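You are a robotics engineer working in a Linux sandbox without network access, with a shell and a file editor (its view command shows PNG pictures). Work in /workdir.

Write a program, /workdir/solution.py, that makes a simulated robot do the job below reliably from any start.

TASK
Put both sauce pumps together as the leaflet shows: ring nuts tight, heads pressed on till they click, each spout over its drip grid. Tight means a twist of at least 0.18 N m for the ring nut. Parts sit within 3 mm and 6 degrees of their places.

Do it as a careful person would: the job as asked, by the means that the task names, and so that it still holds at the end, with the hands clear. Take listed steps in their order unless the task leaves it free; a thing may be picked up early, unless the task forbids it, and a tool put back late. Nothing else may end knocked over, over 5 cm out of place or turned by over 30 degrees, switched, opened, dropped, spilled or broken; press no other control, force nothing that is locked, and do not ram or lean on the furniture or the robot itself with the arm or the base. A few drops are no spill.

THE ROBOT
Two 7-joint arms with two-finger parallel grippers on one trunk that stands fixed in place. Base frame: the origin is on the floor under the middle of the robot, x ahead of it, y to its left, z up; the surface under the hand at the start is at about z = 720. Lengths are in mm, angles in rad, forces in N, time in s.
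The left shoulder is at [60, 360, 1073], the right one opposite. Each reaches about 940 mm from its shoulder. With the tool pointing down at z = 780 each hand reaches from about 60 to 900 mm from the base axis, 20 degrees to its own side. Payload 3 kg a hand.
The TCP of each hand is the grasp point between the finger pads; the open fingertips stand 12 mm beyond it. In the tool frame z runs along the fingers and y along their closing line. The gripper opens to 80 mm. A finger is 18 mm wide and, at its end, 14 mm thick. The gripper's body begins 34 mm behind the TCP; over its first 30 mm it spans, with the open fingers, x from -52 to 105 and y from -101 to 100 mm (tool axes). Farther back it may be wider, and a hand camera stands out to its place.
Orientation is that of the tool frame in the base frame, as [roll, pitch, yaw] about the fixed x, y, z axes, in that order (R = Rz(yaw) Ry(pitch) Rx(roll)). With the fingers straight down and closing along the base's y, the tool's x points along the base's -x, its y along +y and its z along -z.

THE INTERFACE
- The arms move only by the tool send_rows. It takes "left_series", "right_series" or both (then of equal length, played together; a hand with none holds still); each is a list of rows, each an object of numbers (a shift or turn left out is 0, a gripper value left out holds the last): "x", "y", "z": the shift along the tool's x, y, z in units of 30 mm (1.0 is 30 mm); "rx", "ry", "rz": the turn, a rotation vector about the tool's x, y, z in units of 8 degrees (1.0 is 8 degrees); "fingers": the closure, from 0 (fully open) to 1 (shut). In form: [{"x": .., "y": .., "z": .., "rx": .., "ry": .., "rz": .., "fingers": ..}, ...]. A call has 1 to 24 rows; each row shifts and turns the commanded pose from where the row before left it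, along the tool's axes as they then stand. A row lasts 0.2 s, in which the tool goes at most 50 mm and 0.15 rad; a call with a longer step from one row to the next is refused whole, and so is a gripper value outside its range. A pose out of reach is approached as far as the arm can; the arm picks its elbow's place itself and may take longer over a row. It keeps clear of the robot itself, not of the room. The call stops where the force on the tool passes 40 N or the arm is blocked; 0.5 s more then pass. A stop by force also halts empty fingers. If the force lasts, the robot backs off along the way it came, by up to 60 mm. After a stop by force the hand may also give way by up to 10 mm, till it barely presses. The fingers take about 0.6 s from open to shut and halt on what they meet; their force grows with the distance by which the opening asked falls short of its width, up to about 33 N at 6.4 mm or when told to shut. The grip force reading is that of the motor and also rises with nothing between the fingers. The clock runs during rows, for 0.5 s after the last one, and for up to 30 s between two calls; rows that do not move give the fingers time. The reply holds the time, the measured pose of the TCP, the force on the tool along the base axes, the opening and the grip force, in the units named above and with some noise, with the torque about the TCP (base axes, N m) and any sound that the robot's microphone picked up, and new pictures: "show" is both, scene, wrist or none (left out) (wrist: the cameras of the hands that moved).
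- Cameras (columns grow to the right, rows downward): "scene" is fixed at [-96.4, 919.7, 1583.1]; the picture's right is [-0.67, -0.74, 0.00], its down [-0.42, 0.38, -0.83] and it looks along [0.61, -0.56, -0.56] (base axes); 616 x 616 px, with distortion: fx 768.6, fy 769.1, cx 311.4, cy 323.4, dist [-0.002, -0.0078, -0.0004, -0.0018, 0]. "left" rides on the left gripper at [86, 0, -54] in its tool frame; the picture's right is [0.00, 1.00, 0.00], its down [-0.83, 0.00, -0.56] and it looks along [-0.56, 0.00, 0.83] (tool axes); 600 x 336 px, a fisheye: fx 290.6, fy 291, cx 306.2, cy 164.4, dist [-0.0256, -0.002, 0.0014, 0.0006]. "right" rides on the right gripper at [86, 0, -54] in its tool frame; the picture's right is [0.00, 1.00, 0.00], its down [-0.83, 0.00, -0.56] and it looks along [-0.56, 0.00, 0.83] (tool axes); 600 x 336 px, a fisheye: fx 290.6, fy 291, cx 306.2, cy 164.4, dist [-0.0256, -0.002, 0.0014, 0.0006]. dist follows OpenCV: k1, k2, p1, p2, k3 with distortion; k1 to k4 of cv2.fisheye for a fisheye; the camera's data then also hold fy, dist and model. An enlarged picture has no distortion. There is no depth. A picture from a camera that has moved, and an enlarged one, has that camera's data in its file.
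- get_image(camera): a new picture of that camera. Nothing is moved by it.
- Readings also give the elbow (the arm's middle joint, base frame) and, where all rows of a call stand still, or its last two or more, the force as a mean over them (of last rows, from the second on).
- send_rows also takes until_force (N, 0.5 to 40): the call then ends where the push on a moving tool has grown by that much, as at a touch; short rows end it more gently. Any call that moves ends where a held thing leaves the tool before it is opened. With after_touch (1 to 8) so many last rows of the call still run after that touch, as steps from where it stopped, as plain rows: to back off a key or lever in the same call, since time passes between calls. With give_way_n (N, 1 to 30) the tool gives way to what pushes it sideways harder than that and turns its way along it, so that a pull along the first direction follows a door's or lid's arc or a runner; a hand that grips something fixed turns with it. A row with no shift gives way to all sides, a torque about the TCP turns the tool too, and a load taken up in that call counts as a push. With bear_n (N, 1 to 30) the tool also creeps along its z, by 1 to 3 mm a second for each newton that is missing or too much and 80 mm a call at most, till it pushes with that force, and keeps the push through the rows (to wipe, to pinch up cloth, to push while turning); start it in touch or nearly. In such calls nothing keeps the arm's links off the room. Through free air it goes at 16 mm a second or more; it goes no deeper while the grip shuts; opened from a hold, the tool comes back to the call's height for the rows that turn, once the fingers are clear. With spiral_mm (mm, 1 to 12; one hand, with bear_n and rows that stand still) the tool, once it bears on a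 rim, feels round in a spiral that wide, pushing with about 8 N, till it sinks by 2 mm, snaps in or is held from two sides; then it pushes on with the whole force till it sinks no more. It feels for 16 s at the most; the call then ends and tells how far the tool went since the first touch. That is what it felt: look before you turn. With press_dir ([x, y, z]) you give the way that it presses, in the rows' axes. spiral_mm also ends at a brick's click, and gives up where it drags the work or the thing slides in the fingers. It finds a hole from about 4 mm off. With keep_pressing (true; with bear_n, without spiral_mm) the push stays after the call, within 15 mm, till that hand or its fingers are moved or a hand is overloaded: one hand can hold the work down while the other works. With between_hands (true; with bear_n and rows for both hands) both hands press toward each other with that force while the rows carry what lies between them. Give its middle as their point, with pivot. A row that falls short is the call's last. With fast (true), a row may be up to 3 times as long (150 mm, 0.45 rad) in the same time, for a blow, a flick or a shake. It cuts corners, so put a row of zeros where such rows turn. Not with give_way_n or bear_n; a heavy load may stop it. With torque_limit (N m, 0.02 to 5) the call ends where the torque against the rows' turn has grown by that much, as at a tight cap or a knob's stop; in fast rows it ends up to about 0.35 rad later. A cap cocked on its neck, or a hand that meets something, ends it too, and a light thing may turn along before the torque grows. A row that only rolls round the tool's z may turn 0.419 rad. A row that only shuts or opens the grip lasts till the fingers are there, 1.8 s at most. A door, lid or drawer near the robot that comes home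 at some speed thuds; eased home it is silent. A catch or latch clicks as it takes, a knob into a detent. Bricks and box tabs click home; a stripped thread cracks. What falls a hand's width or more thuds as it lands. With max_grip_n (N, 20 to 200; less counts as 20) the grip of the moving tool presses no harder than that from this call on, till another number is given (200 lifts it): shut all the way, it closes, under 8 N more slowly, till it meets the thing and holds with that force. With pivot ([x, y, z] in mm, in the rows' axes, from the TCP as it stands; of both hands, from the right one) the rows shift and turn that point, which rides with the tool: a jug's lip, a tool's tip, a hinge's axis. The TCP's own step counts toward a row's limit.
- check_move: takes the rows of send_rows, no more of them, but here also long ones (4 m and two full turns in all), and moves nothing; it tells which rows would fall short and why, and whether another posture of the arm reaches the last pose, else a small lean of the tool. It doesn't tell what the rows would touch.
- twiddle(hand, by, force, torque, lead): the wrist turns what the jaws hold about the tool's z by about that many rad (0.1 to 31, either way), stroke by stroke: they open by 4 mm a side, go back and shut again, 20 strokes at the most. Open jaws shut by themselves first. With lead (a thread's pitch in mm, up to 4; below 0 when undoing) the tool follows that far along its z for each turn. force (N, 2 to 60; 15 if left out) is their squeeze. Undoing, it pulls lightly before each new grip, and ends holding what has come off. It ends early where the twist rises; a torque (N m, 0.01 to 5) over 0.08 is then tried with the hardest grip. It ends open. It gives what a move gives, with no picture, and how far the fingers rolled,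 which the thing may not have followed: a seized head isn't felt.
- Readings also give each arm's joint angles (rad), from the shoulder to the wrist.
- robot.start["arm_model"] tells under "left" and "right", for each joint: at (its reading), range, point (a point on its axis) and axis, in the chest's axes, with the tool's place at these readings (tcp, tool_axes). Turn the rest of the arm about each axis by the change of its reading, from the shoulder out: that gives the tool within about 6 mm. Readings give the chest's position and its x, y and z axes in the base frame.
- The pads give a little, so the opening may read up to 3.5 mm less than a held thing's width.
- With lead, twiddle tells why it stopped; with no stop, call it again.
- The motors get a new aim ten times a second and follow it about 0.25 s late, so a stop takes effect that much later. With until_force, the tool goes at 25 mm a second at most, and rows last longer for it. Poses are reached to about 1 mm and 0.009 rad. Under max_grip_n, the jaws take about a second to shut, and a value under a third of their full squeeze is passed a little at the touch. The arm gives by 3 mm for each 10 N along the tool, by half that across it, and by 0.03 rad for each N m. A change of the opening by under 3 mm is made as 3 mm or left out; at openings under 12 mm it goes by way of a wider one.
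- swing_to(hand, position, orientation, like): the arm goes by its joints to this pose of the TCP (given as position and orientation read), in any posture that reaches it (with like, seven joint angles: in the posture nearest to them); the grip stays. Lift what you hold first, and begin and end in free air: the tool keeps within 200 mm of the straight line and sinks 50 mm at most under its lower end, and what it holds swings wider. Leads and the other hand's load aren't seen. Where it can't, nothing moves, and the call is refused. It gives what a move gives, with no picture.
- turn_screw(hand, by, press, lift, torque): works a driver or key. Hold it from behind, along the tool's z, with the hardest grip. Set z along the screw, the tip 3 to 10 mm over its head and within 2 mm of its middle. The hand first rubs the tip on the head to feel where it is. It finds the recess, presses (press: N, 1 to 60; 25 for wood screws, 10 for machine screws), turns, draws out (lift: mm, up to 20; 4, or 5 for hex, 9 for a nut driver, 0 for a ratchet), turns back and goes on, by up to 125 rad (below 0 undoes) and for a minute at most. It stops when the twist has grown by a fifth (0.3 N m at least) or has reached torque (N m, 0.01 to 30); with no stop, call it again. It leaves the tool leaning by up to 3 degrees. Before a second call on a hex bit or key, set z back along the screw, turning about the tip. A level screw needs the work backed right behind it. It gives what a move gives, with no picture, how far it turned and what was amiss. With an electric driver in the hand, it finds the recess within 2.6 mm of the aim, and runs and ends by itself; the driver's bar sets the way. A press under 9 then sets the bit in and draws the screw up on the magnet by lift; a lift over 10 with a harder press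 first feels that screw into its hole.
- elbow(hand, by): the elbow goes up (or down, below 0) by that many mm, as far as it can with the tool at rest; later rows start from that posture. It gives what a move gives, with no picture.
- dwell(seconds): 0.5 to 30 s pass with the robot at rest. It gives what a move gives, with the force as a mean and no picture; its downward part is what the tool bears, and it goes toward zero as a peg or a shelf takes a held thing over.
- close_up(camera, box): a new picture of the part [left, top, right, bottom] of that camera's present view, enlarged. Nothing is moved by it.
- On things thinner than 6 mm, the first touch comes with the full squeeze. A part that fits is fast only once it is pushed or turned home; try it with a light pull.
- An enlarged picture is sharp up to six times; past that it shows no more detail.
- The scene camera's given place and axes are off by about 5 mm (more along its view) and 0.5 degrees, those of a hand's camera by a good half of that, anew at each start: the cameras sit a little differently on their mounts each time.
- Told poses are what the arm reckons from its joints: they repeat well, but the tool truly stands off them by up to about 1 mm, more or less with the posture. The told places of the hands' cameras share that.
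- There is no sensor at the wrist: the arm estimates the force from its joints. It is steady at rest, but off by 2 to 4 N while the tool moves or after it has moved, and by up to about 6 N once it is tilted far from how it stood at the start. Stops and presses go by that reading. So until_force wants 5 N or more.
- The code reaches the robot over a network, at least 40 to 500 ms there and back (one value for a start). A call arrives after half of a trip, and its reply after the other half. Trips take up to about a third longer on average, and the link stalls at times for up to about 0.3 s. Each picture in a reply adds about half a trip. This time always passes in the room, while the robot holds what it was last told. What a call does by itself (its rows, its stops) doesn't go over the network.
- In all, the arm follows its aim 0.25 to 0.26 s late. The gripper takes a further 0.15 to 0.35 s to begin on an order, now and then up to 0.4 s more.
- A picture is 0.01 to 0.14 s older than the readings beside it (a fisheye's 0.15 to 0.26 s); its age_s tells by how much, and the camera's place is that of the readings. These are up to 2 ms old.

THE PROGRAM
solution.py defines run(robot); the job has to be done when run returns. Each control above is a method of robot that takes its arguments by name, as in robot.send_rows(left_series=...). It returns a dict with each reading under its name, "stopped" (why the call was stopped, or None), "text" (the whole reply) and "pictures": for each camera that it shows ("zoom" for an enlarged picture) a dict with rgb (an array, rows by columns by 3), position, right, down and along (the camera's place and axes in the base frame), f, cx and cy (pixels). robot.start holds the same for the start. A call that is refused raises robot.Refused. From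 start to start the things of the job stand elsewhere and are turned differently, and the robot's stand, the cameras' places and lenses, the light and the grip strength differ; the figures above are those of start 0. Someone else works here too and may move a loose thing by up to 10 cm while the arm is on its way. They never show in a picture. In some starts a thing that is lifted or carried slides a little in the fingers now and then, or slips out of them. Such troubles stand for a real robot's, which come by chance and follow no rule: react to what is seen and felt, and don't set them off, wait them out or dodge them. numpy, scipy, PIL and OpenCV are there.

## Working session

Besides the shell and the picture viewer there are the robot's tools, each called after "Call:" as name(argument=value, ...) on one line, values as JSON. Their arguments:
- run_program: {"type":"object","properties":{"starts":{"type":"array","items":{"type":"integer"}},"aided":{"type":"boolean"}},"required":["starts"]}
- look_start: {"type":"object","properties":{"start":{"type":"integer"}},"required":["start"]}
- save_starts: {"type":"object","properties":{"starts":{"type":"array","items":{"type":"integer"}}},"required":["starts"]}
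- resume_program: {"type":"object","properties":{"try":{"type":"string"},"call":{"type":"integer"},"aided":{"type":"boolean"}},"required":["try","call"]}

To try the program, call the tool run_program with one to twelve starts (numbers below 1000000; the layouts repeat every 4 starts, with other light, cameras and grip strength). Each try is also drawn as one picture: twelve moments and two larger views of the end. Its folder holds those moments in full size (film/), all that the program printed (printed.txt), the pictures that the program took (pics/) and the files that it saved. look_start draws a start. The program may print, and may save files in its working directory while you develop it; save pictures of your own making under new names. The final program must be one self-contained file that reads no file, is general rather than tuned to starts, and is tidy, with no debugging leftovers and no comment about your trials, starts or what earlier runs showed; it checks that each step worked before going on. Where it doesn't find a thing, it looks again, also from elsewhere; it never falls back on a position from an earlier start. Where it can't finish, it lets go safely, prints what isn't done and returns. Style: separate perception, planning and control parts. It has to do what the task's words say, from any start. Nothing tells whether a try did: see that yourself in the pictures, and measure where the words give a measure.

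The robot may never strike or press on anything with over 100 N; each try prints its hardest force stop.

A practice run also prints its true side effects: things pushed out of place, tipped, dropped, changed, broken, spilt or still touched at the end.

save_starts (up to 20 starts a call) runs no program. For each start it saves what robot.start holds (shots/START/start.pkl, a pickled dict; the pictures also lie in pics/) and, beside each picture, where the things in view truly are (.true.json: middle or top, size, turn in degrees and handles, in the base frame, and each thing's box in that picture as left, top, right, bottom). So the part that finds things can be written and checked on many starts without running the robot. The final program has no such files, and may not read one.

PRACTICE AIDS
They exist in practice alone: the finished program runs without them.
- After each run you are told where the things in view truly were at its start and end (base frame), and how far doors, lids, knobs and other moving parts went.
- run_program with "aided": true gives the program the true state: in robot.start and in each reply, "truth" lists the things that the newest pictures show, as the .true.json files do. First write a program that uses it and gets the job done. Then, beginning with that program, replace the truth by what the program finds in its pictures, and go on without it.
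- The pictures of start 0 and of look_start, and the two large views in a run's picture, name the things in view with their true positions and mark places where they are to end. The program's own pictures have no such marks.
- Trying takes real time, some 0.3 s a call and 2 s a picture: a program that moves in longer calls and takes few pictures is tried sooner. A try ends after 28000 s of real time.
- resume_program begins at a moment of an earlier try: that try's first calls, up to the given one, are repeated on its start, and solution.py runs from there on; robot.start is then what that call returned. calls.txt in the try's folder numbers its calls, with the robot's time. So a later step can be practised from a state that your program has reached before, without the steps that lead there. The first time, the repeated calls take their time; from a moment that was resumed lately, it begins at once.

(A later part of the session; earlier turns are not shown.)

```bash
cd /workdir && cat src/c_vision.py
```

```text
# ======================================================================================
# PERCEPTION 1: pictures, and fitting shapes to their edges
# ======================================================================================


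class Body:
    """Something with a shape and a pose."""

    def __init__(self, shape, pose):
        self.shape, self.pose = shape, pose

    @property
    def middle(self):
        return self.pose.apply(self.shape.middle)


def sample(image, pixels):
    """The image's values at an array of (column, row) places, interpolated."""
    flat = pixels.reshape(-1, 2).astype(np.float32)
    padded = np.zeros((-(-max(len(flat), 1) // 1024) * 1024, 2), np.float32)
    padded[:len(flat)] = flat
    values = cv2.remap(image, padded.reshape(-1, 1024, 2), None, cv2.INTER_LINEAR, borderMode=cv2.BORDER_REPLICATE)
    return values.reshape(len(padded), -1)[:len(flat)].reshape(pixels.shape[:-1] + image.shape[2:])


class View:
    """A hand camera's enlarged picture and how points of the room fall in it.

    tool and opening are the hand's at that time; mount is the camera's offset from its told pose,
    in the tool's frame, shared by all views of that camera."""

    def __init__(self, picture, tool, opening, mount):
        self.rgb = np.asarray(picture["rgb"])
        axes = np.array([picture["right"], picture["down"], picture["along"]], float).T
        self.lens = tool.inverse() @ Pose(picture["position"], Rotation.from_matrix(axes).as_matrix())
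        self.tool, self.mount, self.fingers = tool, mount, [Body(finger_shape(round(opening)), tool)]
        self.focal, self.centre = picture["f"], np.array([picture["cx"], picture["cy"]], float)
        self.size = np.array(self.rgb.shape[1::-1])
        self.tone = cv2.GaussianBlur(np.sqrt(self.rgb.astype(np.float32) / 255 + 0.01), (0, 0), 0.9)
        dx, dy = (cv2.Sobel(self.tone, cv2.CV_32F, *order, scale=0.125) for order in ((1, 0), (0, 1)))
        self.slant = cv2.GaussianBlur(np.dstack([(dx * dx - dy * dy).mean(2), 2 * (dx * dy).mean(2)]), (0, 0), 0.8)
        self.faint = max(3 * math.sqrt(np.percentile(np.linalg.norm(self.slant, axis=2), 35)), 0.003)
        self._fields, self._tints = {}, None

    @property
    def camera(self):
        return self.tool @ self.mount @ self.lens

    def project(self, points):
        local = self.camera.local(points)
        return self.centre + self.focal * local[..., :2] / np.maximum(local[..., 2:], 1.0)

    def inside(self, pixels, margin=3):
        columns, rows = pixels[..., 0], pixels[..., 1]
        return (columns >= margin) & (rows >= margin) & (columns < self.size[0] - margin) & (rows < self.size[1] - margin)

    def scale(self, point):
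        """Pixels to the millimetre at a point."""
        return self.focal / np.linalg.norm(point - self.camera.p)

    def sees(self, points, bodies):
        """Which of the points lie in the picture and behind none of the bodies."""
        eye = self.camera.p
        seen = self.inside(self.project(points))
        for body in list(bodies) + self.fingers:
            if seen.any():
                seen[seen] = ~body.shape.blocks(body.pose.local(points[seen]), body.pose.local(eye))
        return seen

    def edges(self, body, others, spacing):
        """The body's visible edge points, with their tangents and weights."""
        points, tangents, weights = body.shape.edges(body.pose.local(self.camera.p), spacing)
        points, tangents = body.pose.apply(points), tangents @ body.pose.R.T
        seen = self.sees(points, [body] + [other for other in others if other is not body])
        return points[seen], tangents[seen], weights[seen]

    def normals(self, points, tangents):
        along = unit(self.project(points + 0.1 * tangents) - self.project(points))
        return np.stack([-along[..., 1], along[..., 0]], -1)

    def tint(self, name):
        """A map of the pixels that show the named colour."""
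        if self._tints is None:
            red, green, blue = cv2.GaussianBlur(self.rgb, (0, 0), 1.0).astype(np.float32).transpose(2, 0, 1) + 8
            light = (red + green + blue) / 3
            mat = (blue > 1.25 * red) & (green > 1.12 * red) & (blue < 1.45 * green) & (light > 45)
            level = np.median(light[mat]) if mat.mean() > 0.03 else 0.6 * np.percentile(light, 90)
            grey = (blue < 1.25 * red) & (red < 1.35 * blue)
            sharp = (np.linalg.norm(self.slant, axis=2) > 0.012 ** 2).astype(np.float32)
            tints = {"mat": mat, "dark": (grey | (light < 40)) & (light < level), "not mat": ~mat,
                     "light": light > 1.25 * level, "blue": (blue > 1.45 * green) & (blue > 1.6 * red),
                     "red": (red > 1.7 * green) & (red > 1.6 * blue) & (green < 1.35 * blue),
                     "yellow": (green > 1.5 * blue) & (green > 0.6 * red) & (red > green),
                     "busy": cv2.GaussianBlur(sharp, (0, 0), 3) > 0.45}
            tints["sauce"] = tints["red"] | tints["yellow"]
            tints["gaudy"] = ~mat & (np.maximum(red, green) > 1.35 * blue)
            self._tints = {key: mask.astype(np.uint8) for key, mask in tints.items()}
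        return self._tints[name]

    def field(self, blur):
        """The direction of the edges at each pixel, as a doubled angle; faint edges give short vectors."""
        blur = max(round(blur * 2) / 2, 0.5)
        if blur not in self._fields:
            field = self.slant / (np.linalg.norm(self.slant, axis=2, keepdims=True) + self.faint ** 2)
            self._fields[blur] = cv2.GaussianBlur(field, (0, 0), blur) * math.sqrt(1 + (blur / 2.5) ** 2)
        return self._fields[blur]

    def agreement(self, points, tangents, shifts, blur):
        """For each shift of the edge points, how well each lies on an edge of its own direction."""
        normals = self.normals(points, tangents)
        doubled = np.c_[normals[:, 0] ** 2 - normals[:, 1] ** 2, 2 * normals[:, 0] * normals[:, 1]]
        pixels = self.project(points + shifts[:, None])
        return np.einsum("sij,ij->si", sample(self.field(blur), pixels), doubled) * self.inside(pixels)

    def nearest_edges(self, pixels, normals, reach):
        """Along each normal, the offset of the likeliest edge within reach, and its strength (0 to 1)."""
        steps = np.arange(-math.ceil(reach) - 2, math.ceil(reach) + 2.1, 0.5)
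        line = pixels[:, None] + steps[:, None] * normals[:, None]
        sideways = (normals[:, ::-1] * [1.5, -1.5])[:, None]
        tones = sum(sample(self.tone, line + k * sideways) for k in (-1, 0, 1)) / 3
        slope = np.sqrt(((tones[:, 2:] - tones[:, :-2]) ** 2).mean(-1))
        before, here, after, steps = slope[:, :-2], slope[:, 1:-1], slope[:, 2:], steps[2:-2]
        strength = here ** 2 / (here ** 2 + self.faint ** 2) * ((here >= before) & (here > after))
        best = np.argmax(strength * here ** 0.25 * np.exp(-(steps / reach) ** 2), axis=1)
        pick = np.arange(len(pixels)), best
        curve = np.minimum(before[pick] - 2 * here[pick] + after[pick], -1e-9)
        return steps[best] + 0.25 * np.clip((before[pick] - after[pick]) / curve, -2, 2), strength[pick]

    def misfit(self, body, others, reach):
        """The body's edge points, how far (mm) and which way each lies from the picture's edge, and how surely."""
        points, tangents, weights = self.edges(body, others, max(4 / self.scale(body.middle), 0.6))
        if len(points) < 8:
            return np.zeros((0, 3)), np.zeros(0), np.zeros((0, 3)), np.zeros(0)
        pixels, normals = self.project(points), self.normals(points, tangents)
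        slopes = np.stack([((self.project(points + 0.1 * e) - pixels) * normals).sum(1) for e in np.eye(3)], 1) / 0.1
        scale = np.linalg.norm(slopes, axis=1)
        reach_px = max(reach * np.median(scale), 1.5)
        offsets, strength = self.nearest_edges(pixels, normals, reach_px)
        trust = strength / (1 + (offsets / (0.4 * reach_px)) ** 2)
        return points, offsets / scale, slopes / scale[:, None], 0.2 * weights * trust / (0.1 ** 2 + (0.5 / scale) ** 2)


def tint_share(views, name, points, bodies=None):
    """For each point, the share of the views of it that show the named colour there (-1 if there is none)."""
    votes, count = np.zeros(len(points)), np.zeros(len(points))
    for view in views:
        pixels = view.project(points)
        seen = view.inside(pixels) if bodies is None else view.sees(points, bodies)
        votes += sample(view.tint(name), pixels) * seen
        count += seen
    return np.where(count > 0, votes / np.maximum(count, 1), -1)


def leverage(points, directions, origin):
    """How a small shift and turn about origin move the points along the directions."""
    return np.c_[directions, np.cross(points - origin, directions)]


def nudged(pose, step, origin=None):
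    return pose.turned(rotation(step[3:]), pose.p if origin is None else origin).shifted(step[:3])


def offset_from(anchor, pose):
    return np.r_[pose.p - anchor.p, rotation_vector(pose.R @ anchor.R.T)]


def stiffness(shifts, turns, axes=np.eye(3)):
    """The prior of a pose that may be off by these shifts (mm) and turns (degrees) in the given axes."""
    frame = np.kron(np.eye(2), axes)
    return frame @ np.diag(1 / np.r_[shifts, np.radians(turns)] ** 2) @ frame.T


def refine(body, views, others, prior, anchor=None, pivot=None, reaches=(1.2, 0.8, 0.5, 0.35, 0.3)):
    """Moves the body onto the edges in the views; the prior holds its point at pivot near the anchor."""
    anchor = anchor or body.pose
    handle = Pose(np.zeros(3) if pivot is None else anchor.local(pivot))
    for reach in reaches:
        origin = (body.pose @ handle).p
        matrix, pull = prior.copy(), -prior @ offset_from(anchor @ handle, body.pose @ handle)
        for view in views:
            points, gaps, directions, precision = view.misfit(body, others, reach)
            rows = leverage(points, directions, origin)
            matrix += rows.T @ (rows * precision[:, None])
            pull += rows.T @ (gaps * precision)
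        body.pose = nudged(body.pose, np.linalg.solve(matrix, pull), origin)


def lattice(*spans, step):
    """All shifts within the half spans along x, y and z."""
    ticks = [np.arange(-int(span / step), int(span / step) + 1) * step for span in spans]
    return np.stack(np.meshgrid(*ticks), -1).reshape(-1, 3)


def edge_scores(body, views, others, shifts, tolerance):
    """For each shift of the body, the mean agreement (up to 1) of its edges with the views."""
    total, weight = np.zeros(len(shifts)), 10.0
    for view in views:
        scale = view.scale(body.middle)
        points, tangents, weights = view.edges(body, others, max(5 / scale, 1.5))
        if len(points) >= 8:
            keep = slice(None, None, len(points) // (160 if len(shifts) > 1 else 1000) + 1)
            total += view.agreement(points[keep], tangents[keep], shifts, 0.5 * tolerance * scale) @ weights[keep]
            weight += weights[keep].sum()
    return total / weight


def match(body, views, others):
    """How well the views bear out the body's pose."""
    return float(edge_scores(body, views, others, np.zeros((1, 3)), 0.3)[0])


def search(body, views, others, shifts, tolerance, turns=(np.eye(3),), pivot=None):
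    """Puts the body at the best of the given shifts and turns, and returns its score."""
    pivot = body.pose.p if pivot is None else pivot
    trials = []
    for turn in turns:
        trial = Body(body.shape, body.pose.turned(turn, pivot))
        scores = edge_scores(trial, views, [other for other in others if other is not body], shifts, tolerance)
        trials.append((scores.max(), trial.pose.shifted(shifts[scores.argmax()])))
    score, body.pose = max(trials, key=lambda trial: trial[0])
    return float(score)
```

```bash
cd /workdir && cat src/d_scene.py
```

```text
# ======================================================================================
# PERCEPTION 2: finding the things on the bench and keeping track of them
# ======================================================================================

BENCH_AREA, BENCH_Z = ((540, -260), (1000, 660)), 722.0
MAP_ORIGIN, MAP_SIZE, MAP_CELL = np.array([380.0, -440.0]), (380, 620), 2.0
GOOD_MATCH = 0.4


class Part(Body):
    """A thing of some kind. Once it is fitted, it rides on the station."""

    def __init__(self, kind, pose):
        super().__init__(kind.shape, pose)
        self.kind, self.fitted = kind, False


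def overlap(one, other):
    """Whether two bodies would fill the same room."""
    return any(b.shape.distance(b.pose.local(np.vstack([a.pose.apply(a.shape.skin(8.0)), a.middle]))).min() < -2.5
               for a, b in ((one, other), (other, one)))


def yaw_step(kind):
    """A turn (degrees) that moves the kind's rim by a few millimetres."""
    return 270 / (kind.shape.extent + np.linalg.norm(kind.shape.middle[:2]))


def settle_on_edges(part, views, others, reach, rise=0.5):
    """Fits a part that stands within reach of where it is thought to, and returns the match."""
    height = part.pose.p[2]
    for step in [step for step in (3.0, 1.0) if step < reach]:
        shares = np.arange(-2, 3) * step / 4 if part.kind.period else [0]
        search(part, views, others, lattice(reach, reach, 0, step=step), step,
               [about("z", share * yaw_step(part.kind)) for share in shares])
        reach = step + 1
    anchor = Pose(np.append(part.pose.p[:2], height), part.pose.R)
    refine(part, views, others, stiffness((5, 5, rise), (0.02, 0.02, 5 if part.kind.period else 0.02)), anchor)
    return match(part, views, others)


def sightings(kind, views, others, places, tolerance=3.0):
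    """Parts of this kind that the views show standing at any of the places, with their matches, best first."""
    yaws = np.arange(0, kind.period, 1.5 * yaw_step(kind)) if kind.period else [0]
    guesses = []
    for other in others:
        places = places[other.shape.distance(other.pose.local(places + 5 * UP)) > 3]
    for turn in (about("z", yaw) for yaw in yaws):
        left = places
        for point in kind.core:
            left = left[tint_share(views, kind.tint, left + turn @ point) > 0.3]
        tiles = np.unique(left // 60, axis=0, return_inverse=True)[1].ravel()
        for tile in (left[tiles == index] for index in np.unique(tiles)):
            guess = Part(kind, Pose(tile.mean(0), turn))
            guesses.append((search(guess, views, [], tile - guess.pose.p, tolerance), guess))
    tried, found = [], []
    for _, guess in sorted(guesses, key=lambda pair: -pair[0]):
        if len(tried) < 6 and not any(guess.pose.distance(pose) < 12 for pose in tried):
            if not any(overlap(guess, other) for other in others):
                tried.append(guess.pose)
                found.append((settle_on_edges(guess, views, others, 2 * tolerance), guess))
    return sorted(found, key=lambda pair: -pair[0])


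def places_within(low, high, height, step=3.0):
    return np.append((np.add(low, high)) / 2, height) + lattice(*np.subtract(high, low) / 2, 0, step=step)


def align_on_fingers(views, opening):
    """Shifts a camera's mount till the finger pads show where they are, and returns the match."""
    mount, shape = views[0].mount, pad_shape(opening)
    poses = [(view.tool, view.fingers) for view in views]
    for view in views:
        view.tool, view.fingers = Pose(), []
    pads = Body(shape, Pose())
    search(pads, views, [], lattice(12, 9, 12, step=0.75), 0.8)
    refine(pads, views, [], stiffness((9, 9, 9), (0.001,) * 3), reaches=(0.6, 0.4, 0.3))
    score = match(pads, views, [])
    for view, (tool, fingers) in zip(views, poses):
        view.tool, view.fingers = tool, fingers
    mount.p = mount.p - pads.pose.p
    return score


def calibrate(parts, views, anchors, reaches):
    """Fits the parts' places, the mat's height and the cameras' mounts to all views at once.

    anchors are pairs of a mount and the pose that it is held near."""
    mounts = [mount for mount, _ in anchors]
    slot = {id(item): slice(6 * index, 6 * index + 6) for index, item in enumerate(mounts + views + parts)}
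    size = 6 * len(slot) + 1
    for reach in reaches:
        matrix, pull = np.zeros((size, size)), np.zeros(size)
        priors = [(mount, stiffness((0.4,) * 3, (0.3,) * 3), offset_from(anchor, mount)) for mount, anchor in anchors]
        priors += [(view, stiffness((0.4,) * 3, (0.04,) * 3), offset_from(view.fingers[0].pose, view.tool)) for view in views]
        priors += [(part, stiffness((5, 5, 0.01), (0.001, 0.001, 5 if part.kind.period else 0.001)), np.zeros(6))
                   for part in parts]
        for item, prior, offset in priors:
            matrix[slot[id(item)], slot[id(item)]] += prior
            pull[slot[id(item)]] -= prior @ offset
        matrix[-1, -1] += 0.1
        for part, view in itertools.product(parts, views):
            points, gaps, directions, precision = view.misfit(part, parts, reach)
            by_hand = -leverage(points, directions, view.tool.p)
            rows = np.c_[leverage(points, directions, part.pose.p), by_hand,
                         by_hand @ np.kron(np.eye(2), view.tool.R), directions[:, 2]]
            columns = np.r_[slot[id(part)], slot[id(view)], slot[id(view.mount)], size - 1]
            matrix[np.ix_(columns, columns)] += rows.T @ (rows * precision[:, None])
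            pull[columns] += rows.T @ (gaps * precision)
        step = np.linalg.solve(matrix, pull)
        for mount in mounts:
            moved = nudged(mount, step[slot[id(mount)]])
            mount.p, mount.R = moved.p, moved.R
        for view in views:
            view.tool = nudged(view.tool, step[slot[id(view)]])
        for part in parts:
            part.pose = nudged(part.pose, step[slot[id(part)]]).raised(step[-1])


def map_cells(points):
    """The indices of the bench map's cells under the points."""
    cells = ((points[..., :2] - MAP_ORIGIN) / MAP_CELL + 0.5).astype(np.int32)
    return np.clip(cells[..., 0], 0, MAP_SIZE[0] - 1), np.clip(cells[..., 1], 0, MAP_SIZE[1] - 1)


def map_points(height):
    cells = np.indices(MAP_SIZE).reshape(2, -1).T
    return np.c_[MAP_ORIGIN + MAP_CELL * cells, np.full(len(cells), height)]


def map_ground(views, bodies, height):
    """The ground's heights without the known things: 0 on the bare mat, less beside it, a little more where
    something flat covers it, and much on coloured clutter beside it and on the leaflet's stand behind it."""
    points = map_points(height)
    coarse = points.reshape(*MAP_SIZE, 3)[::2, ::2]

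    def shares(tint):
        share = tint_share(views, tint, coarse.reshape(-1, 3), bodies).reshape(coarse.shape[:2])
        return np.kron(share, np.ones((2, 2)))

    mat, gaudy = shares("mat"), shares("gaudy")
    regions, _ = ndimage.label(ndimage.binary_opening(mat > 0.4, iterations=3))
    sizes = np.bincount(regions.ravel())[1:]
    cells = np.argwhere(np.isin(regions, 1 + np.flatnonzero(sizes > 0.1 * sizes.max())))
    outline = np.zeros(MAP_SIZE, np.uint8)
    cv2.fillConvexPoly(outline, cv2.boxPoints(cv2.minAreaRect(cells[:, ::-1].astype(np.float32))).astype(np.int32), 1)
    covered = ndimage.binary_opening((mat >= 0) & (mat < 0.3), iterations=3)
    ground = np.where(outline > 0, 0.5 * covered, -1.0)
    gaudy[:cells[:, 0].min()] = 0
    ground[ndimage.binary_opening(gaudy > 0.5, iterations=4) & ~ndimage.binary_dilation(outline, iterations=10)] = 110
    behind = (np.arange(MAP_SIZE[0]) - cells[:, 0].max()) * MAP_CELL - 45
    return np.where(behind[:, None] > 0, np.maximum(ground, 4 * behind[:, None]), ground)


class Scene:
    """What is known of the bench: the station, the parts and the ground under them."""

    def __init__(self):
        self.station, self.parts, self.ground = None, [], None

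    @property
    def height(self):
        return BENCH_Z if self.station is None else self.station.pose.p[2]

    @property
    def area(self):
        """The corners of the mat with a border round it."""
        mat = MAP_ORIGIN + MAP_CELL * np.argwhere(self.ground == 0)
        return mat.min(0) - 25, mat.max(0) + 45

    def bodies(self, *without):
        return [body for body in [self.station] + self.parts if body is not None and body not in without]

    def missing(self):
        counts = [(kind, count - sum(part.kind is kind for part in self.parts)) for kind, count in INVENTORY]
        return [(kind, count) for kind, count in counts if count > 0]

    def discover(self, views, anchors):
        """Adds whatever is still missing and shows in the views."""
        if self.station is None:
            found = sightings(STATION, views, [], places_within(*BENCH_AREA, BENCH_Z, 6.0), 5.0)
            if not found or found[0][0] < GOOD_MATCH:
                return
            self.station = found[0][1]
            calibrate([self.station], views, anchors, (4, 3, 2, 1.5, 1))
            self.ground = map_ground(views, self.bodies(), self.height)
        for _ in range(2):
            for kind, count in self.missing():
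                for score, part in sightings(kind, views, self.bodies(), places_within(*self.area, self.height + kind.stand)):
                    if count and score > kind.sure and not any(overlap(part, other) for other in self.bodies()):
                        self.parts.append(part)
                        count -= 1
        calibrate(self.bodies(), views, anchors, (1.5, 1, 0.8))
        self.ground = map_ground(views, self.bodies(), self.height)

    def label_tint(self, views, side):
        """The colour of the label on that side of the station."""
        points = self.station.pose.apply([(LABEL_X, side * WELL_Y + y, LABEL_Z + z) for y in (-30, 0, 30) for z in (-14, 14)])
        return max(SAUCE_TINTS, key=lambda tint: tint_share(views, tint, points).mean())

    def move_station(self, pose):
        """Puts the station at a new pose, with all that is fitted to it."""
        motion = pose @ self.station.pose.inverse()
        for body in [self.station] + [part for part in self.parts if part.fitted]:
            body.pose = motion @ body.pose


def find_in_hand(part, view, others, reach):
    """Fits a held part, which may have slid and swung between the pads, and returns the match."""
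    tool, anchor = view.tool, part.pose
    for step in [step for step in (3.0, 1.0) if step < reach]:
        swings = np.arange(-int(reach / step), int(reach / step) + 1) * step / max(part.shape.extent * 1.5, 30)
        search(part, [view], others, lattice(reach, 1, reach, step=step) @ tool.R.T, step,
               [rotation(tool.R[:, 1] * angle) for angle in swings], tool.p)
        reach = step + 0.1
    if part.kind.period:
        search(part, [view], others, lattice(1, 1, 1, step=0.5), 0.7,
               [rotation(part.pose.axis * math.radians(share * yaw_step(part.kind))) for share in np.arange(-4, 5) / 4])
    across = np.cross(tool.R[:, 1], anchor.axis)
    prior = stiffness((8, 0.7, 8), (0.5, 10, 4 if part.kind.period else 0.01), np.c_[across, tool.R[:, 1], anchor.axis])
    refine(part, [view], others, prior, anchor, tool.p, reaches=(0.8, 0.6, 0.4, 0.3, 0.3))
    return match(part, [view], others)
```

```bash
cd /workdir && cat src/e_planning.py
```

```text
# ======================================================================================
# PLANNING: reach, clearance, grasps, viewpoints and places to hand a part over
# ======================================================================================

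FINGER_PLAY = 5.0
YAW_STEP = 10
TRANSFER_COST = 4.0
FITTING_CARE = 1.5


def tool_rotation(yaw, tilt):
    """Fingers down; a positive tilt points them along the yaw and lowers the camera."""
    return about("z", yaw) @ about("y", -tilt) @ np.diag([-1.0, 1.0, -1.0])


def placed(points, positions, rotations):
    """The points of a body at each of many poses."""
    return np.matmul(points.astype(np.float32), rotations.astype(np.float32).transpose(0, 2, 1)) + positions[:, None]


class Arm:
    """Where an arm reaches and in which posture, from the robot's model of it."""

    def __init__(self, start, side):
        model = start["arm_model"][side]
        joints = np.array(model["point"], float)
        hand, spindle = model["tcp"] - joints[5], np.array(model["axis"][6])
        self.sign = 1 if side == "left" else -1
        self.shoulder = start["chest position"] + joints[1] @ np.array(start["chest axes"])
        self.upper, self.fore = np.linalg.norm(joints[3] - joints[1]), np.linalg.norm(joints[5] - joints[3])
        self.length, self.offset = abs(hand @ spindle), np.linalg.norm(np.cross(hand, spindle))
        self.twist_range = np.degrees(model["range"][6])

    def wrist(self, positions, rotations):
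        """The wrist's place from the shoulder, and the last joint's angle (degrees)."""
        axis, back = rotations[..., 2], -rotations[..., 0]
        flange = positions - self.length * axis - self.shoulder
        outward = unit(flange - (flange * axis).sum(-1, keepdims=True) * axis)
        twist = self.sign * np.degrees(np.arctan2((np.cross(back, outward) * axis).sum(-1), (back * outward).sum(-1)))
        middle = self.twist_range.mean()
        return flange - self.offset * outward, middle + wrap(twist - middle)

    def slack(self, positions, rotations):
        """How far (mm) the arm is from being stretched straight."""
        return self.upper + self.fore - np.linalg.norm(self.wrist(positions, rotations)[0], axis=-1)

    def strain(self, positions, rotations, rise=0.0):
        """The cost of tool poses, and of rising from them; infinite beyond reach."""
        slack = np.minimum(self.slack(positions, rotations), self.slack(positions + rise * UP, rotations))
        twist = self.wrist(positions, rotations)[1]
        spare = np.minimum(twist - self.twist_range[0], self.twist_range[1] - twist)
        cost = (20 / np.maximum(slack, 1)) ** 2 + (twist / 130) ** 2 + (12 / np.maximum(spare, 1)) ** 2
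        return np.where((slack > 4) & (spare > 10), cost, np.inf)

    def within_reach(self, pose):
        """The pose, drawn in towards the shoulder as far as needed."""
        while self.slack(pose.p, pose.R) < 4:
            pose = pose.shifted(2 * unit((self.shoulder - pose.p) * [1, 1, 0]))
        return pose

    def posture(self, pose):
        """Joint angles near those that reach the pose with the elbow up."""
        wrist, twist = self.wrist(pose.p, pose.R)
        span = min(np.linalg.norm(wrist), self.upper + self.fore - 1)
        at_shoulder = math.acos((self.upper ** 2 + span ** 2 - self.fore ** 2) / (2 * self.upper * span))
        at_elbow = math.acos((self.upper ** 2 + self.fore ** 2 - span ** 2) / (2 * self.upper * self.fore))
        lean = math.acos(wrist[2] / np.linalg.norm(wrist)) - at_shoulder - 0.255
        bend = math.pi - at_elbow + 0.467
        tilt = math.asin(pose.axis @ unit(wrist * [1, 1, 0]))
        return [-self.sign * math.atan2(wrist[1], wrist[0]), lean, 0.0, bend, 0.0, math.pi - lean - bend + tilt,
                math.radians(twist)]


class Relief:
    """Distances from whatever stands on the bench, each thing taken as solid from its top down."""

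    LAYER, LAYERS, FAR = 2.0, 120, 60

    def __init__(self, scene, *without):
        self.base, self.heights = scene.height, scene.ground.copy()
        for body in scene.bodies(*without):
            points = body.pose.apply(body.shape.skin(1.4))
            np.maximum.at(self.heights, map_cells(points), points[:, 2] - self.base)

    def distances(self):
        """Layer by layer, the distances sideways and in any direction."""
        beside, around = [], []
        for layer in range(self.LAYERS):
            free = (self.heights <= layer * self.LAYER).astype(np.uint8)
            gaps = (cv2.distanceTransform(free, cv2.DIST_L2, 3) - 0.5) * MAP_CELL
            beside.append(np.clip(gaps, 0, self.FAR if layer else 0).astype(np.uint8))
            around.append(np.minimum(beside[-1], around[-1] + int(self.LAYER)) if layer else beside[-1])
        return np.array(beside), np.array(around)

    def clearance(self, points, sideways=False):
        """The smallest distance of each row of points."""
        layers = np.clip((points[..., 2] - self.base) / self.LAYER + 0.45, 0, self.LAYERS - 1).astype(np.int32)
        return self.distances[0 if sideways else 1][(layers, *map_cells(points))].min(-1).astype(float)

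    def crowding(self, positions, rotations, opening):
        """The cost of hand poses for their nearness to things; infinite if they would touch."""
        fingers = self.clearance(placed(finger_shape(round(opening)).skin(6.0), positions, rotations), sideways=True)
        palm = self.clearance(placed(PALM.skin(11.0), positions, rotations))
        cost = (5 / np.maximum(fingers, 0.1)) ** 2 + (10 / np.maximum(palm, 0.1)) ** 2
        return np.where((fingers >= 2) & (palm >= 4), cost, np.inf)

    def reserve(self, points):
        """Marks the mat under and round the points as taken."""
        taken = np.zeros(MAP_SIZE, bool)
        taken[map_cells(points)] = True
        self.heights[ndimage.binary_dilation(taken, iterations=6) & (self.heights <= 0)] = 0.5

    def top(self, start, end, radius):
        """The greatest height within the radius of a way over the bench."""
        strip = np.zeros(MAP_SIZE, np.uint8)
        ends = [tuple(int(index) for index in map_cells(point)[::-1]) for point in (start, end)]
        cv2.line(strip, *ends, 1, int(2 * radius / MAP_CELL))
        return self.base + self.heights[strip > 0].max()


class Grasps:
    """The ways to hold a kind of part, as tool poses in its frame, in rows of one yaw each."""

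    def __init__(self, kind):
        self.kind, flat = kind, len(kind.widths) > 1
        self.yaw_step = 90 if flat else YAW_STEP
        yaws, offsets = np.arange(0, 360, self.yaw_step), (0, -5, 5, -10, 10) if flat else (0, -4, 4, -7, 7)
        ways = [(yaw, tilt, offset) for yaw in yaws for tilt in range(-50, 51, 5) for offset in offsets]
        self.rows, self.tilts = len(yaws), np.array([tilt for _, tilt, _ in ways])
        self.widths = np.array([kind.widths[yaw // 90 % len(kind.widths)] for yaw, _, _ in ways])
        self.rotations = np.array([tool_rotation(yaw, tilt) for yaw, tilt, _ in ways])
        self.positions = np.array([about("z", yaw)[:, 0] * offset for yaw, _, offset in ways])
        lean = np.radians(np.abs(self.tilts))
        self.positions[:, 2] = kind.floor + FINGERTIP * np.cos(lean) + FINGER_HALF_WIDTH * np.sin(lean)
        self.costs = (self.tilts / 30) ** 2 + np.array([(offset / max(offsets)) ** 2 for _, _, offset in ways])
        shortfall = np.array([-offset * np.sign(tilt) for _, tilt, offset in ways])
        self.costs[(shortfall < 0) | (shortfall > 4 + np.abs(self.tilts) * (0.4 if flat else 0.1))] = np.inf
        for width in kind.widths:
            hand = np.vstack([finger_shape(round(width + 2 * FINGER_PLAY)).skin(8.0), PALM.skin(20.0)])
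            hand = hand[np.linalg.norm(hand, axis=1) < 130]
            which = np.flatnonzero(np.isfinite(self.costs) & (self.widths == width))
            touching = kind.shape.distance(placed(hand, self.positions[which], self.rotations[which])).min(1) < 1.5
            self.costs[which[touching]] = np.inf

    @staticmethod
    @functools.lru_cache(maxsize=None)
    def of(kind):
        return Grasps(kind)

    def pose(self, index):
        return Pose(self.positions[index], self.rotations[index])

    def site_costs(self, arm, pose, relief, wanted=True):
        """The cost of each grasp with the part at this pose."""
        positions, rotations = pose.apply(self.positions), pose.R @ self.rotations
        costs = np.where(np.isfinite(self.costs) & wanted, arm.strain(positions, rotations, rise=90), np.inf)
        for width in self.kind.widths:
            which = np.flatnonzero(np.isfinite(costs) & (self.widths == width))
            costs[which] += relief.crowding(positions[which], rotations[which], width + 2 * FINGER_PLAY)
        return costs

    def turns(self):
        """By how many rows the part can be turned and look the same."""
        return range(0, self.rows, max(self.kind.period // self.yaw_step, 1))

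    def best_turn(self, costs):
        """For each grasp, the least of the costs over the turns that leave the part looking the same."""
        rolled = np.array([np.roll(costs.reshape(self.rows, -1), -turn, 0).ravel() for turn in self.turns()])
        return rolled.min(0), np.array(self.turns())[rolled.argmin(0)] * self.yaw_step


Transfer = namedtuple("Transfer", "cost hand part grasp width goal")


def plan_transfer(hand, part, source_costs, goal, relief, care=1.0):
    """The best way for a hand to take a part to a goal, given what each grasp costs where it starts."""
    grasps = Grasps.of(part.kind)
    goal_costs = grasps.site_costs(hand.arm, goal, relief, np.isfinite(grasps.best_turn(source_costs)[0]))
    goal_costs, turns = grasps.best_turn(goal_costs)
    costs = source_costs + care * goal_costs + grasps.costs
    best = int(costs.argmin())
    return Transfer(costs[best], hand, part, grasps.pose(best), grasps.widths[best], goal @ Pose(R=about("z", turns[best])))


def cheapest(transfers):
    return min(transfers, key=lambda transfer: transfer.cost)


def route_cost(route):
    return sum(transfer.cost for transfer in route) + TRANSFER_COST * (len(route) - 1)


def free_spots(kind, relief, count):
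    """Poses on the bare mat with room for a part, spread out; roomy ones between the arms come first."""
    shape, spots, near = kind.shape, [], np.array([BENCH_AREA[0][0], 0, relief.base])
    skin = shape.skin(5.0)
    borne = ndimage.distance_transform_edt(relief.heights == 0) * MAP_CELL > 8 + 0.12 * shape.extent
    flat = ndimage.distance_transform_edt(relief.heights <= 0) * MAP_CELL > 3
    places = map_points(relief.base).reshape(*MAP_SIZE, 3)[::2, ::2][borne[::2, ::2]]
    for yaw in range(0, kind.period, 15) if kind.period else [0]:
        turned = skin @ about("z", yaw).T
        foot = turned[skin[:, 2] < 0.5][::3]
        left = places[flat[map_cells(places[:, None] + foot)].all(1)]
        room = relief.clearance(left[:, None] + turned[::4] + 2 * UP, sideways=True)
        worth = np.minimum(room, 45) - 0.05 * np.linalg.norm(left - near, axis=1)
        spots += [(value, Pose(place, about("z", yaw))) for value, place, gap in zip(worth, left, room) if gap >= 4]
    chosen = []
    for _, spot in sorted(spots, key=lambda pair: -pair[0]):
        if len(chosen) < count and all(spot.distance(other) > 25 for other in chosen):
            chosen.append(spot)
    return chosen


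def plan_route(hands, part, goal, relief):
    """The transfers that take a part to its goal: one, or two with a new grip on the mat between them."""
    grasps = Grasps.of(part.kind)
    sources = {hand: grasps.site_costs(hand.arm, part.pose, relief) for hand in hands}
    route = [cheapest(plan_transfer(hand, part, sources[hand], goal, relief, FITTING_CARE) for hand in hands)]
    arrivals = {hand: FITTING_CARE * grasps.site_costs(hand.arm, goal, relief) for hand in hands}
    finisher = min(hands, key=lambda hand: arrivals[hand].min())
    least = min((costs + grasps.costs).min() for costs in sources.values()) + (arrivals[finisher] + grasps.costs).min()
    if least + TRANSFER_COST + 1 < route_cost(route) and not part.kind.stand:
        for spot in free_spots(part.kind, relief, 12):
            first = cheapest(plan_transfer(hand, part, sources[hand], spot, relief) for hand in hands)
            if first.cost + TRANSFER_COST < route_cost(route):
                second = plan_transfer(finisher, part, arrivals[finisher], spot, relief)
                route = min(route, [first, second], key=route_cost)
    return route


def plan_aside(hands, scene, neighbour, route):
    """A transfer that sets a part down out of the way of a route."""
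    grasps, relief = Grasps.of(neighbour.kind), Relief(scene, neighbour)
    mover, top = route[0].part, neighbour.pose.apply(neighbour.shape.skin(10.0))[:, 2].max()
    for transfer in route:
        relief.reserve(transfer.goal.apply(mover.shape.skin(5.0)))
        for pose in (mover.pose, transfer.goal):
            hand = (pose @ transfer.grasp).apply(PALM.skin(11.0))
            relief.reserve(hand[hand[:, 2] < top + 15])
    sources = {hand: grasps.site_costs(hand.arm, neighbour.pose, relief) for hand in hands}
    return min((plan_transfer(hand, neighbour, sources[hand], spot, relief)
                for spot in free_spots(neighbour.kind, relief, 6) for hand in hands), key=lambda t: t.cost, default=None)


def plan_move(hands, scene, part, goal, passed=()):
    """The transfers that take a part to its goal, after any that sets a hindering neighbour aside.

    passed are fitted parts that the hand need not avoid. The list is empty if there is no way."""
    route = plan_route(hands, part, goal, Relief(scene, part, *passed))
    if route_cost(route) > 4 * TRANSFER_COST:
        loose = [other for other in scene.parts if other is not part and not other.fitted and not other.kind.stand]
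        loose.sort(key=lambda other: min(other.pose.distance(part.pose), other.pose.distance(goal)))
        for neighbour in loose[:5]:
            freed = plan_route(hands, part, goal, Relief(scene, part, neighbour, *passed))
            if route_cost(freed) + TRANSFER_COST + 1 < route_cost(route):
                aside = plan_aside(hands, scene, neighbour, freed)
                route = min(route, [aside] + freed, key=route_cost) if aside else route
    return route if np.isfinite(route_cost(route)) else []


@functools.lru_cache(maxsize=None)
def looking_poses():
    """Tool poses about a point that have it in the camera's picture, with the directions and lengths of their sight."""
    positions, rotations, sights, spans = [], [], [], []
    for yaw, tilt in itertools.product(range(0, 360, YAW_STEP), range(-40, 21, 10)):
        turn = tool_rotation(yaw, tilt)
        for angle, span in itertools.product(np.radians([20, 30, 40]), (150, 190, 240, 300, 380)):
            sight = turn @ [-math.sin(angle), 0, math.cos(angle)]
            positions.append(-span * sight - turn @ LENS)
            rotations.append(turn)
            sights.append(sight)
            spans.append(span)
    return np.array(positions), np.array(rotations), np.array(sights), np.array(spans)


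def plan_look(arm, point, relief, like, slant=30.0, span=190, avoid=(), hang=FINGERTIP):
    """A tool pose near the rotation like that sees a point from about that slant and span, unlike the sights to avoid."""
    offsets, rotations, sights, spans = looking_poses()
    positions = point + offsets
    slants = np.degrees(np.arccos(-sights[:, 2]))
    turn = np.degrees(np.arccos(np.clip((np.einsum("nij,ij->n", rotations, like) - 1) / 2, -1, 1)))
    costs = arm.strain(positions, rotations) + (np.log(spans / span) / 0.4) ** 2 + turn / 30
    costs += ((slants - slant) / (3 + slant / 2)) ** 2
    for sight in avoid:
        costs += 25 * np.exp((sights @ sight - 1) / 0.08)
    costs[positions[:, 2] - hang < relief.base + TALLEST_PART + 10] = np.inf
    best = np.argsort(costs)[:400]
    hand = np.vstack([finger_shape(round(FULL_OPENING)).skin(10.0), PALM.skin(20.0)])
    room = relief.clearance(placed(hand, positions[best], rotations[best]) - (hang - FINGERTIP) * UP)
    rays = point - sights[best, None] * np.arange(30, 150, 4)[:, None]
    costs = costs[best] + np.where(room < 20, np.inf, 0) + 10 * (relief.clearance(rays) < 2)
    index = best[costs.argmin()]
    return Pose(positions[index], rotations[index]) if np.isfinite(costs.min()) else None
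```

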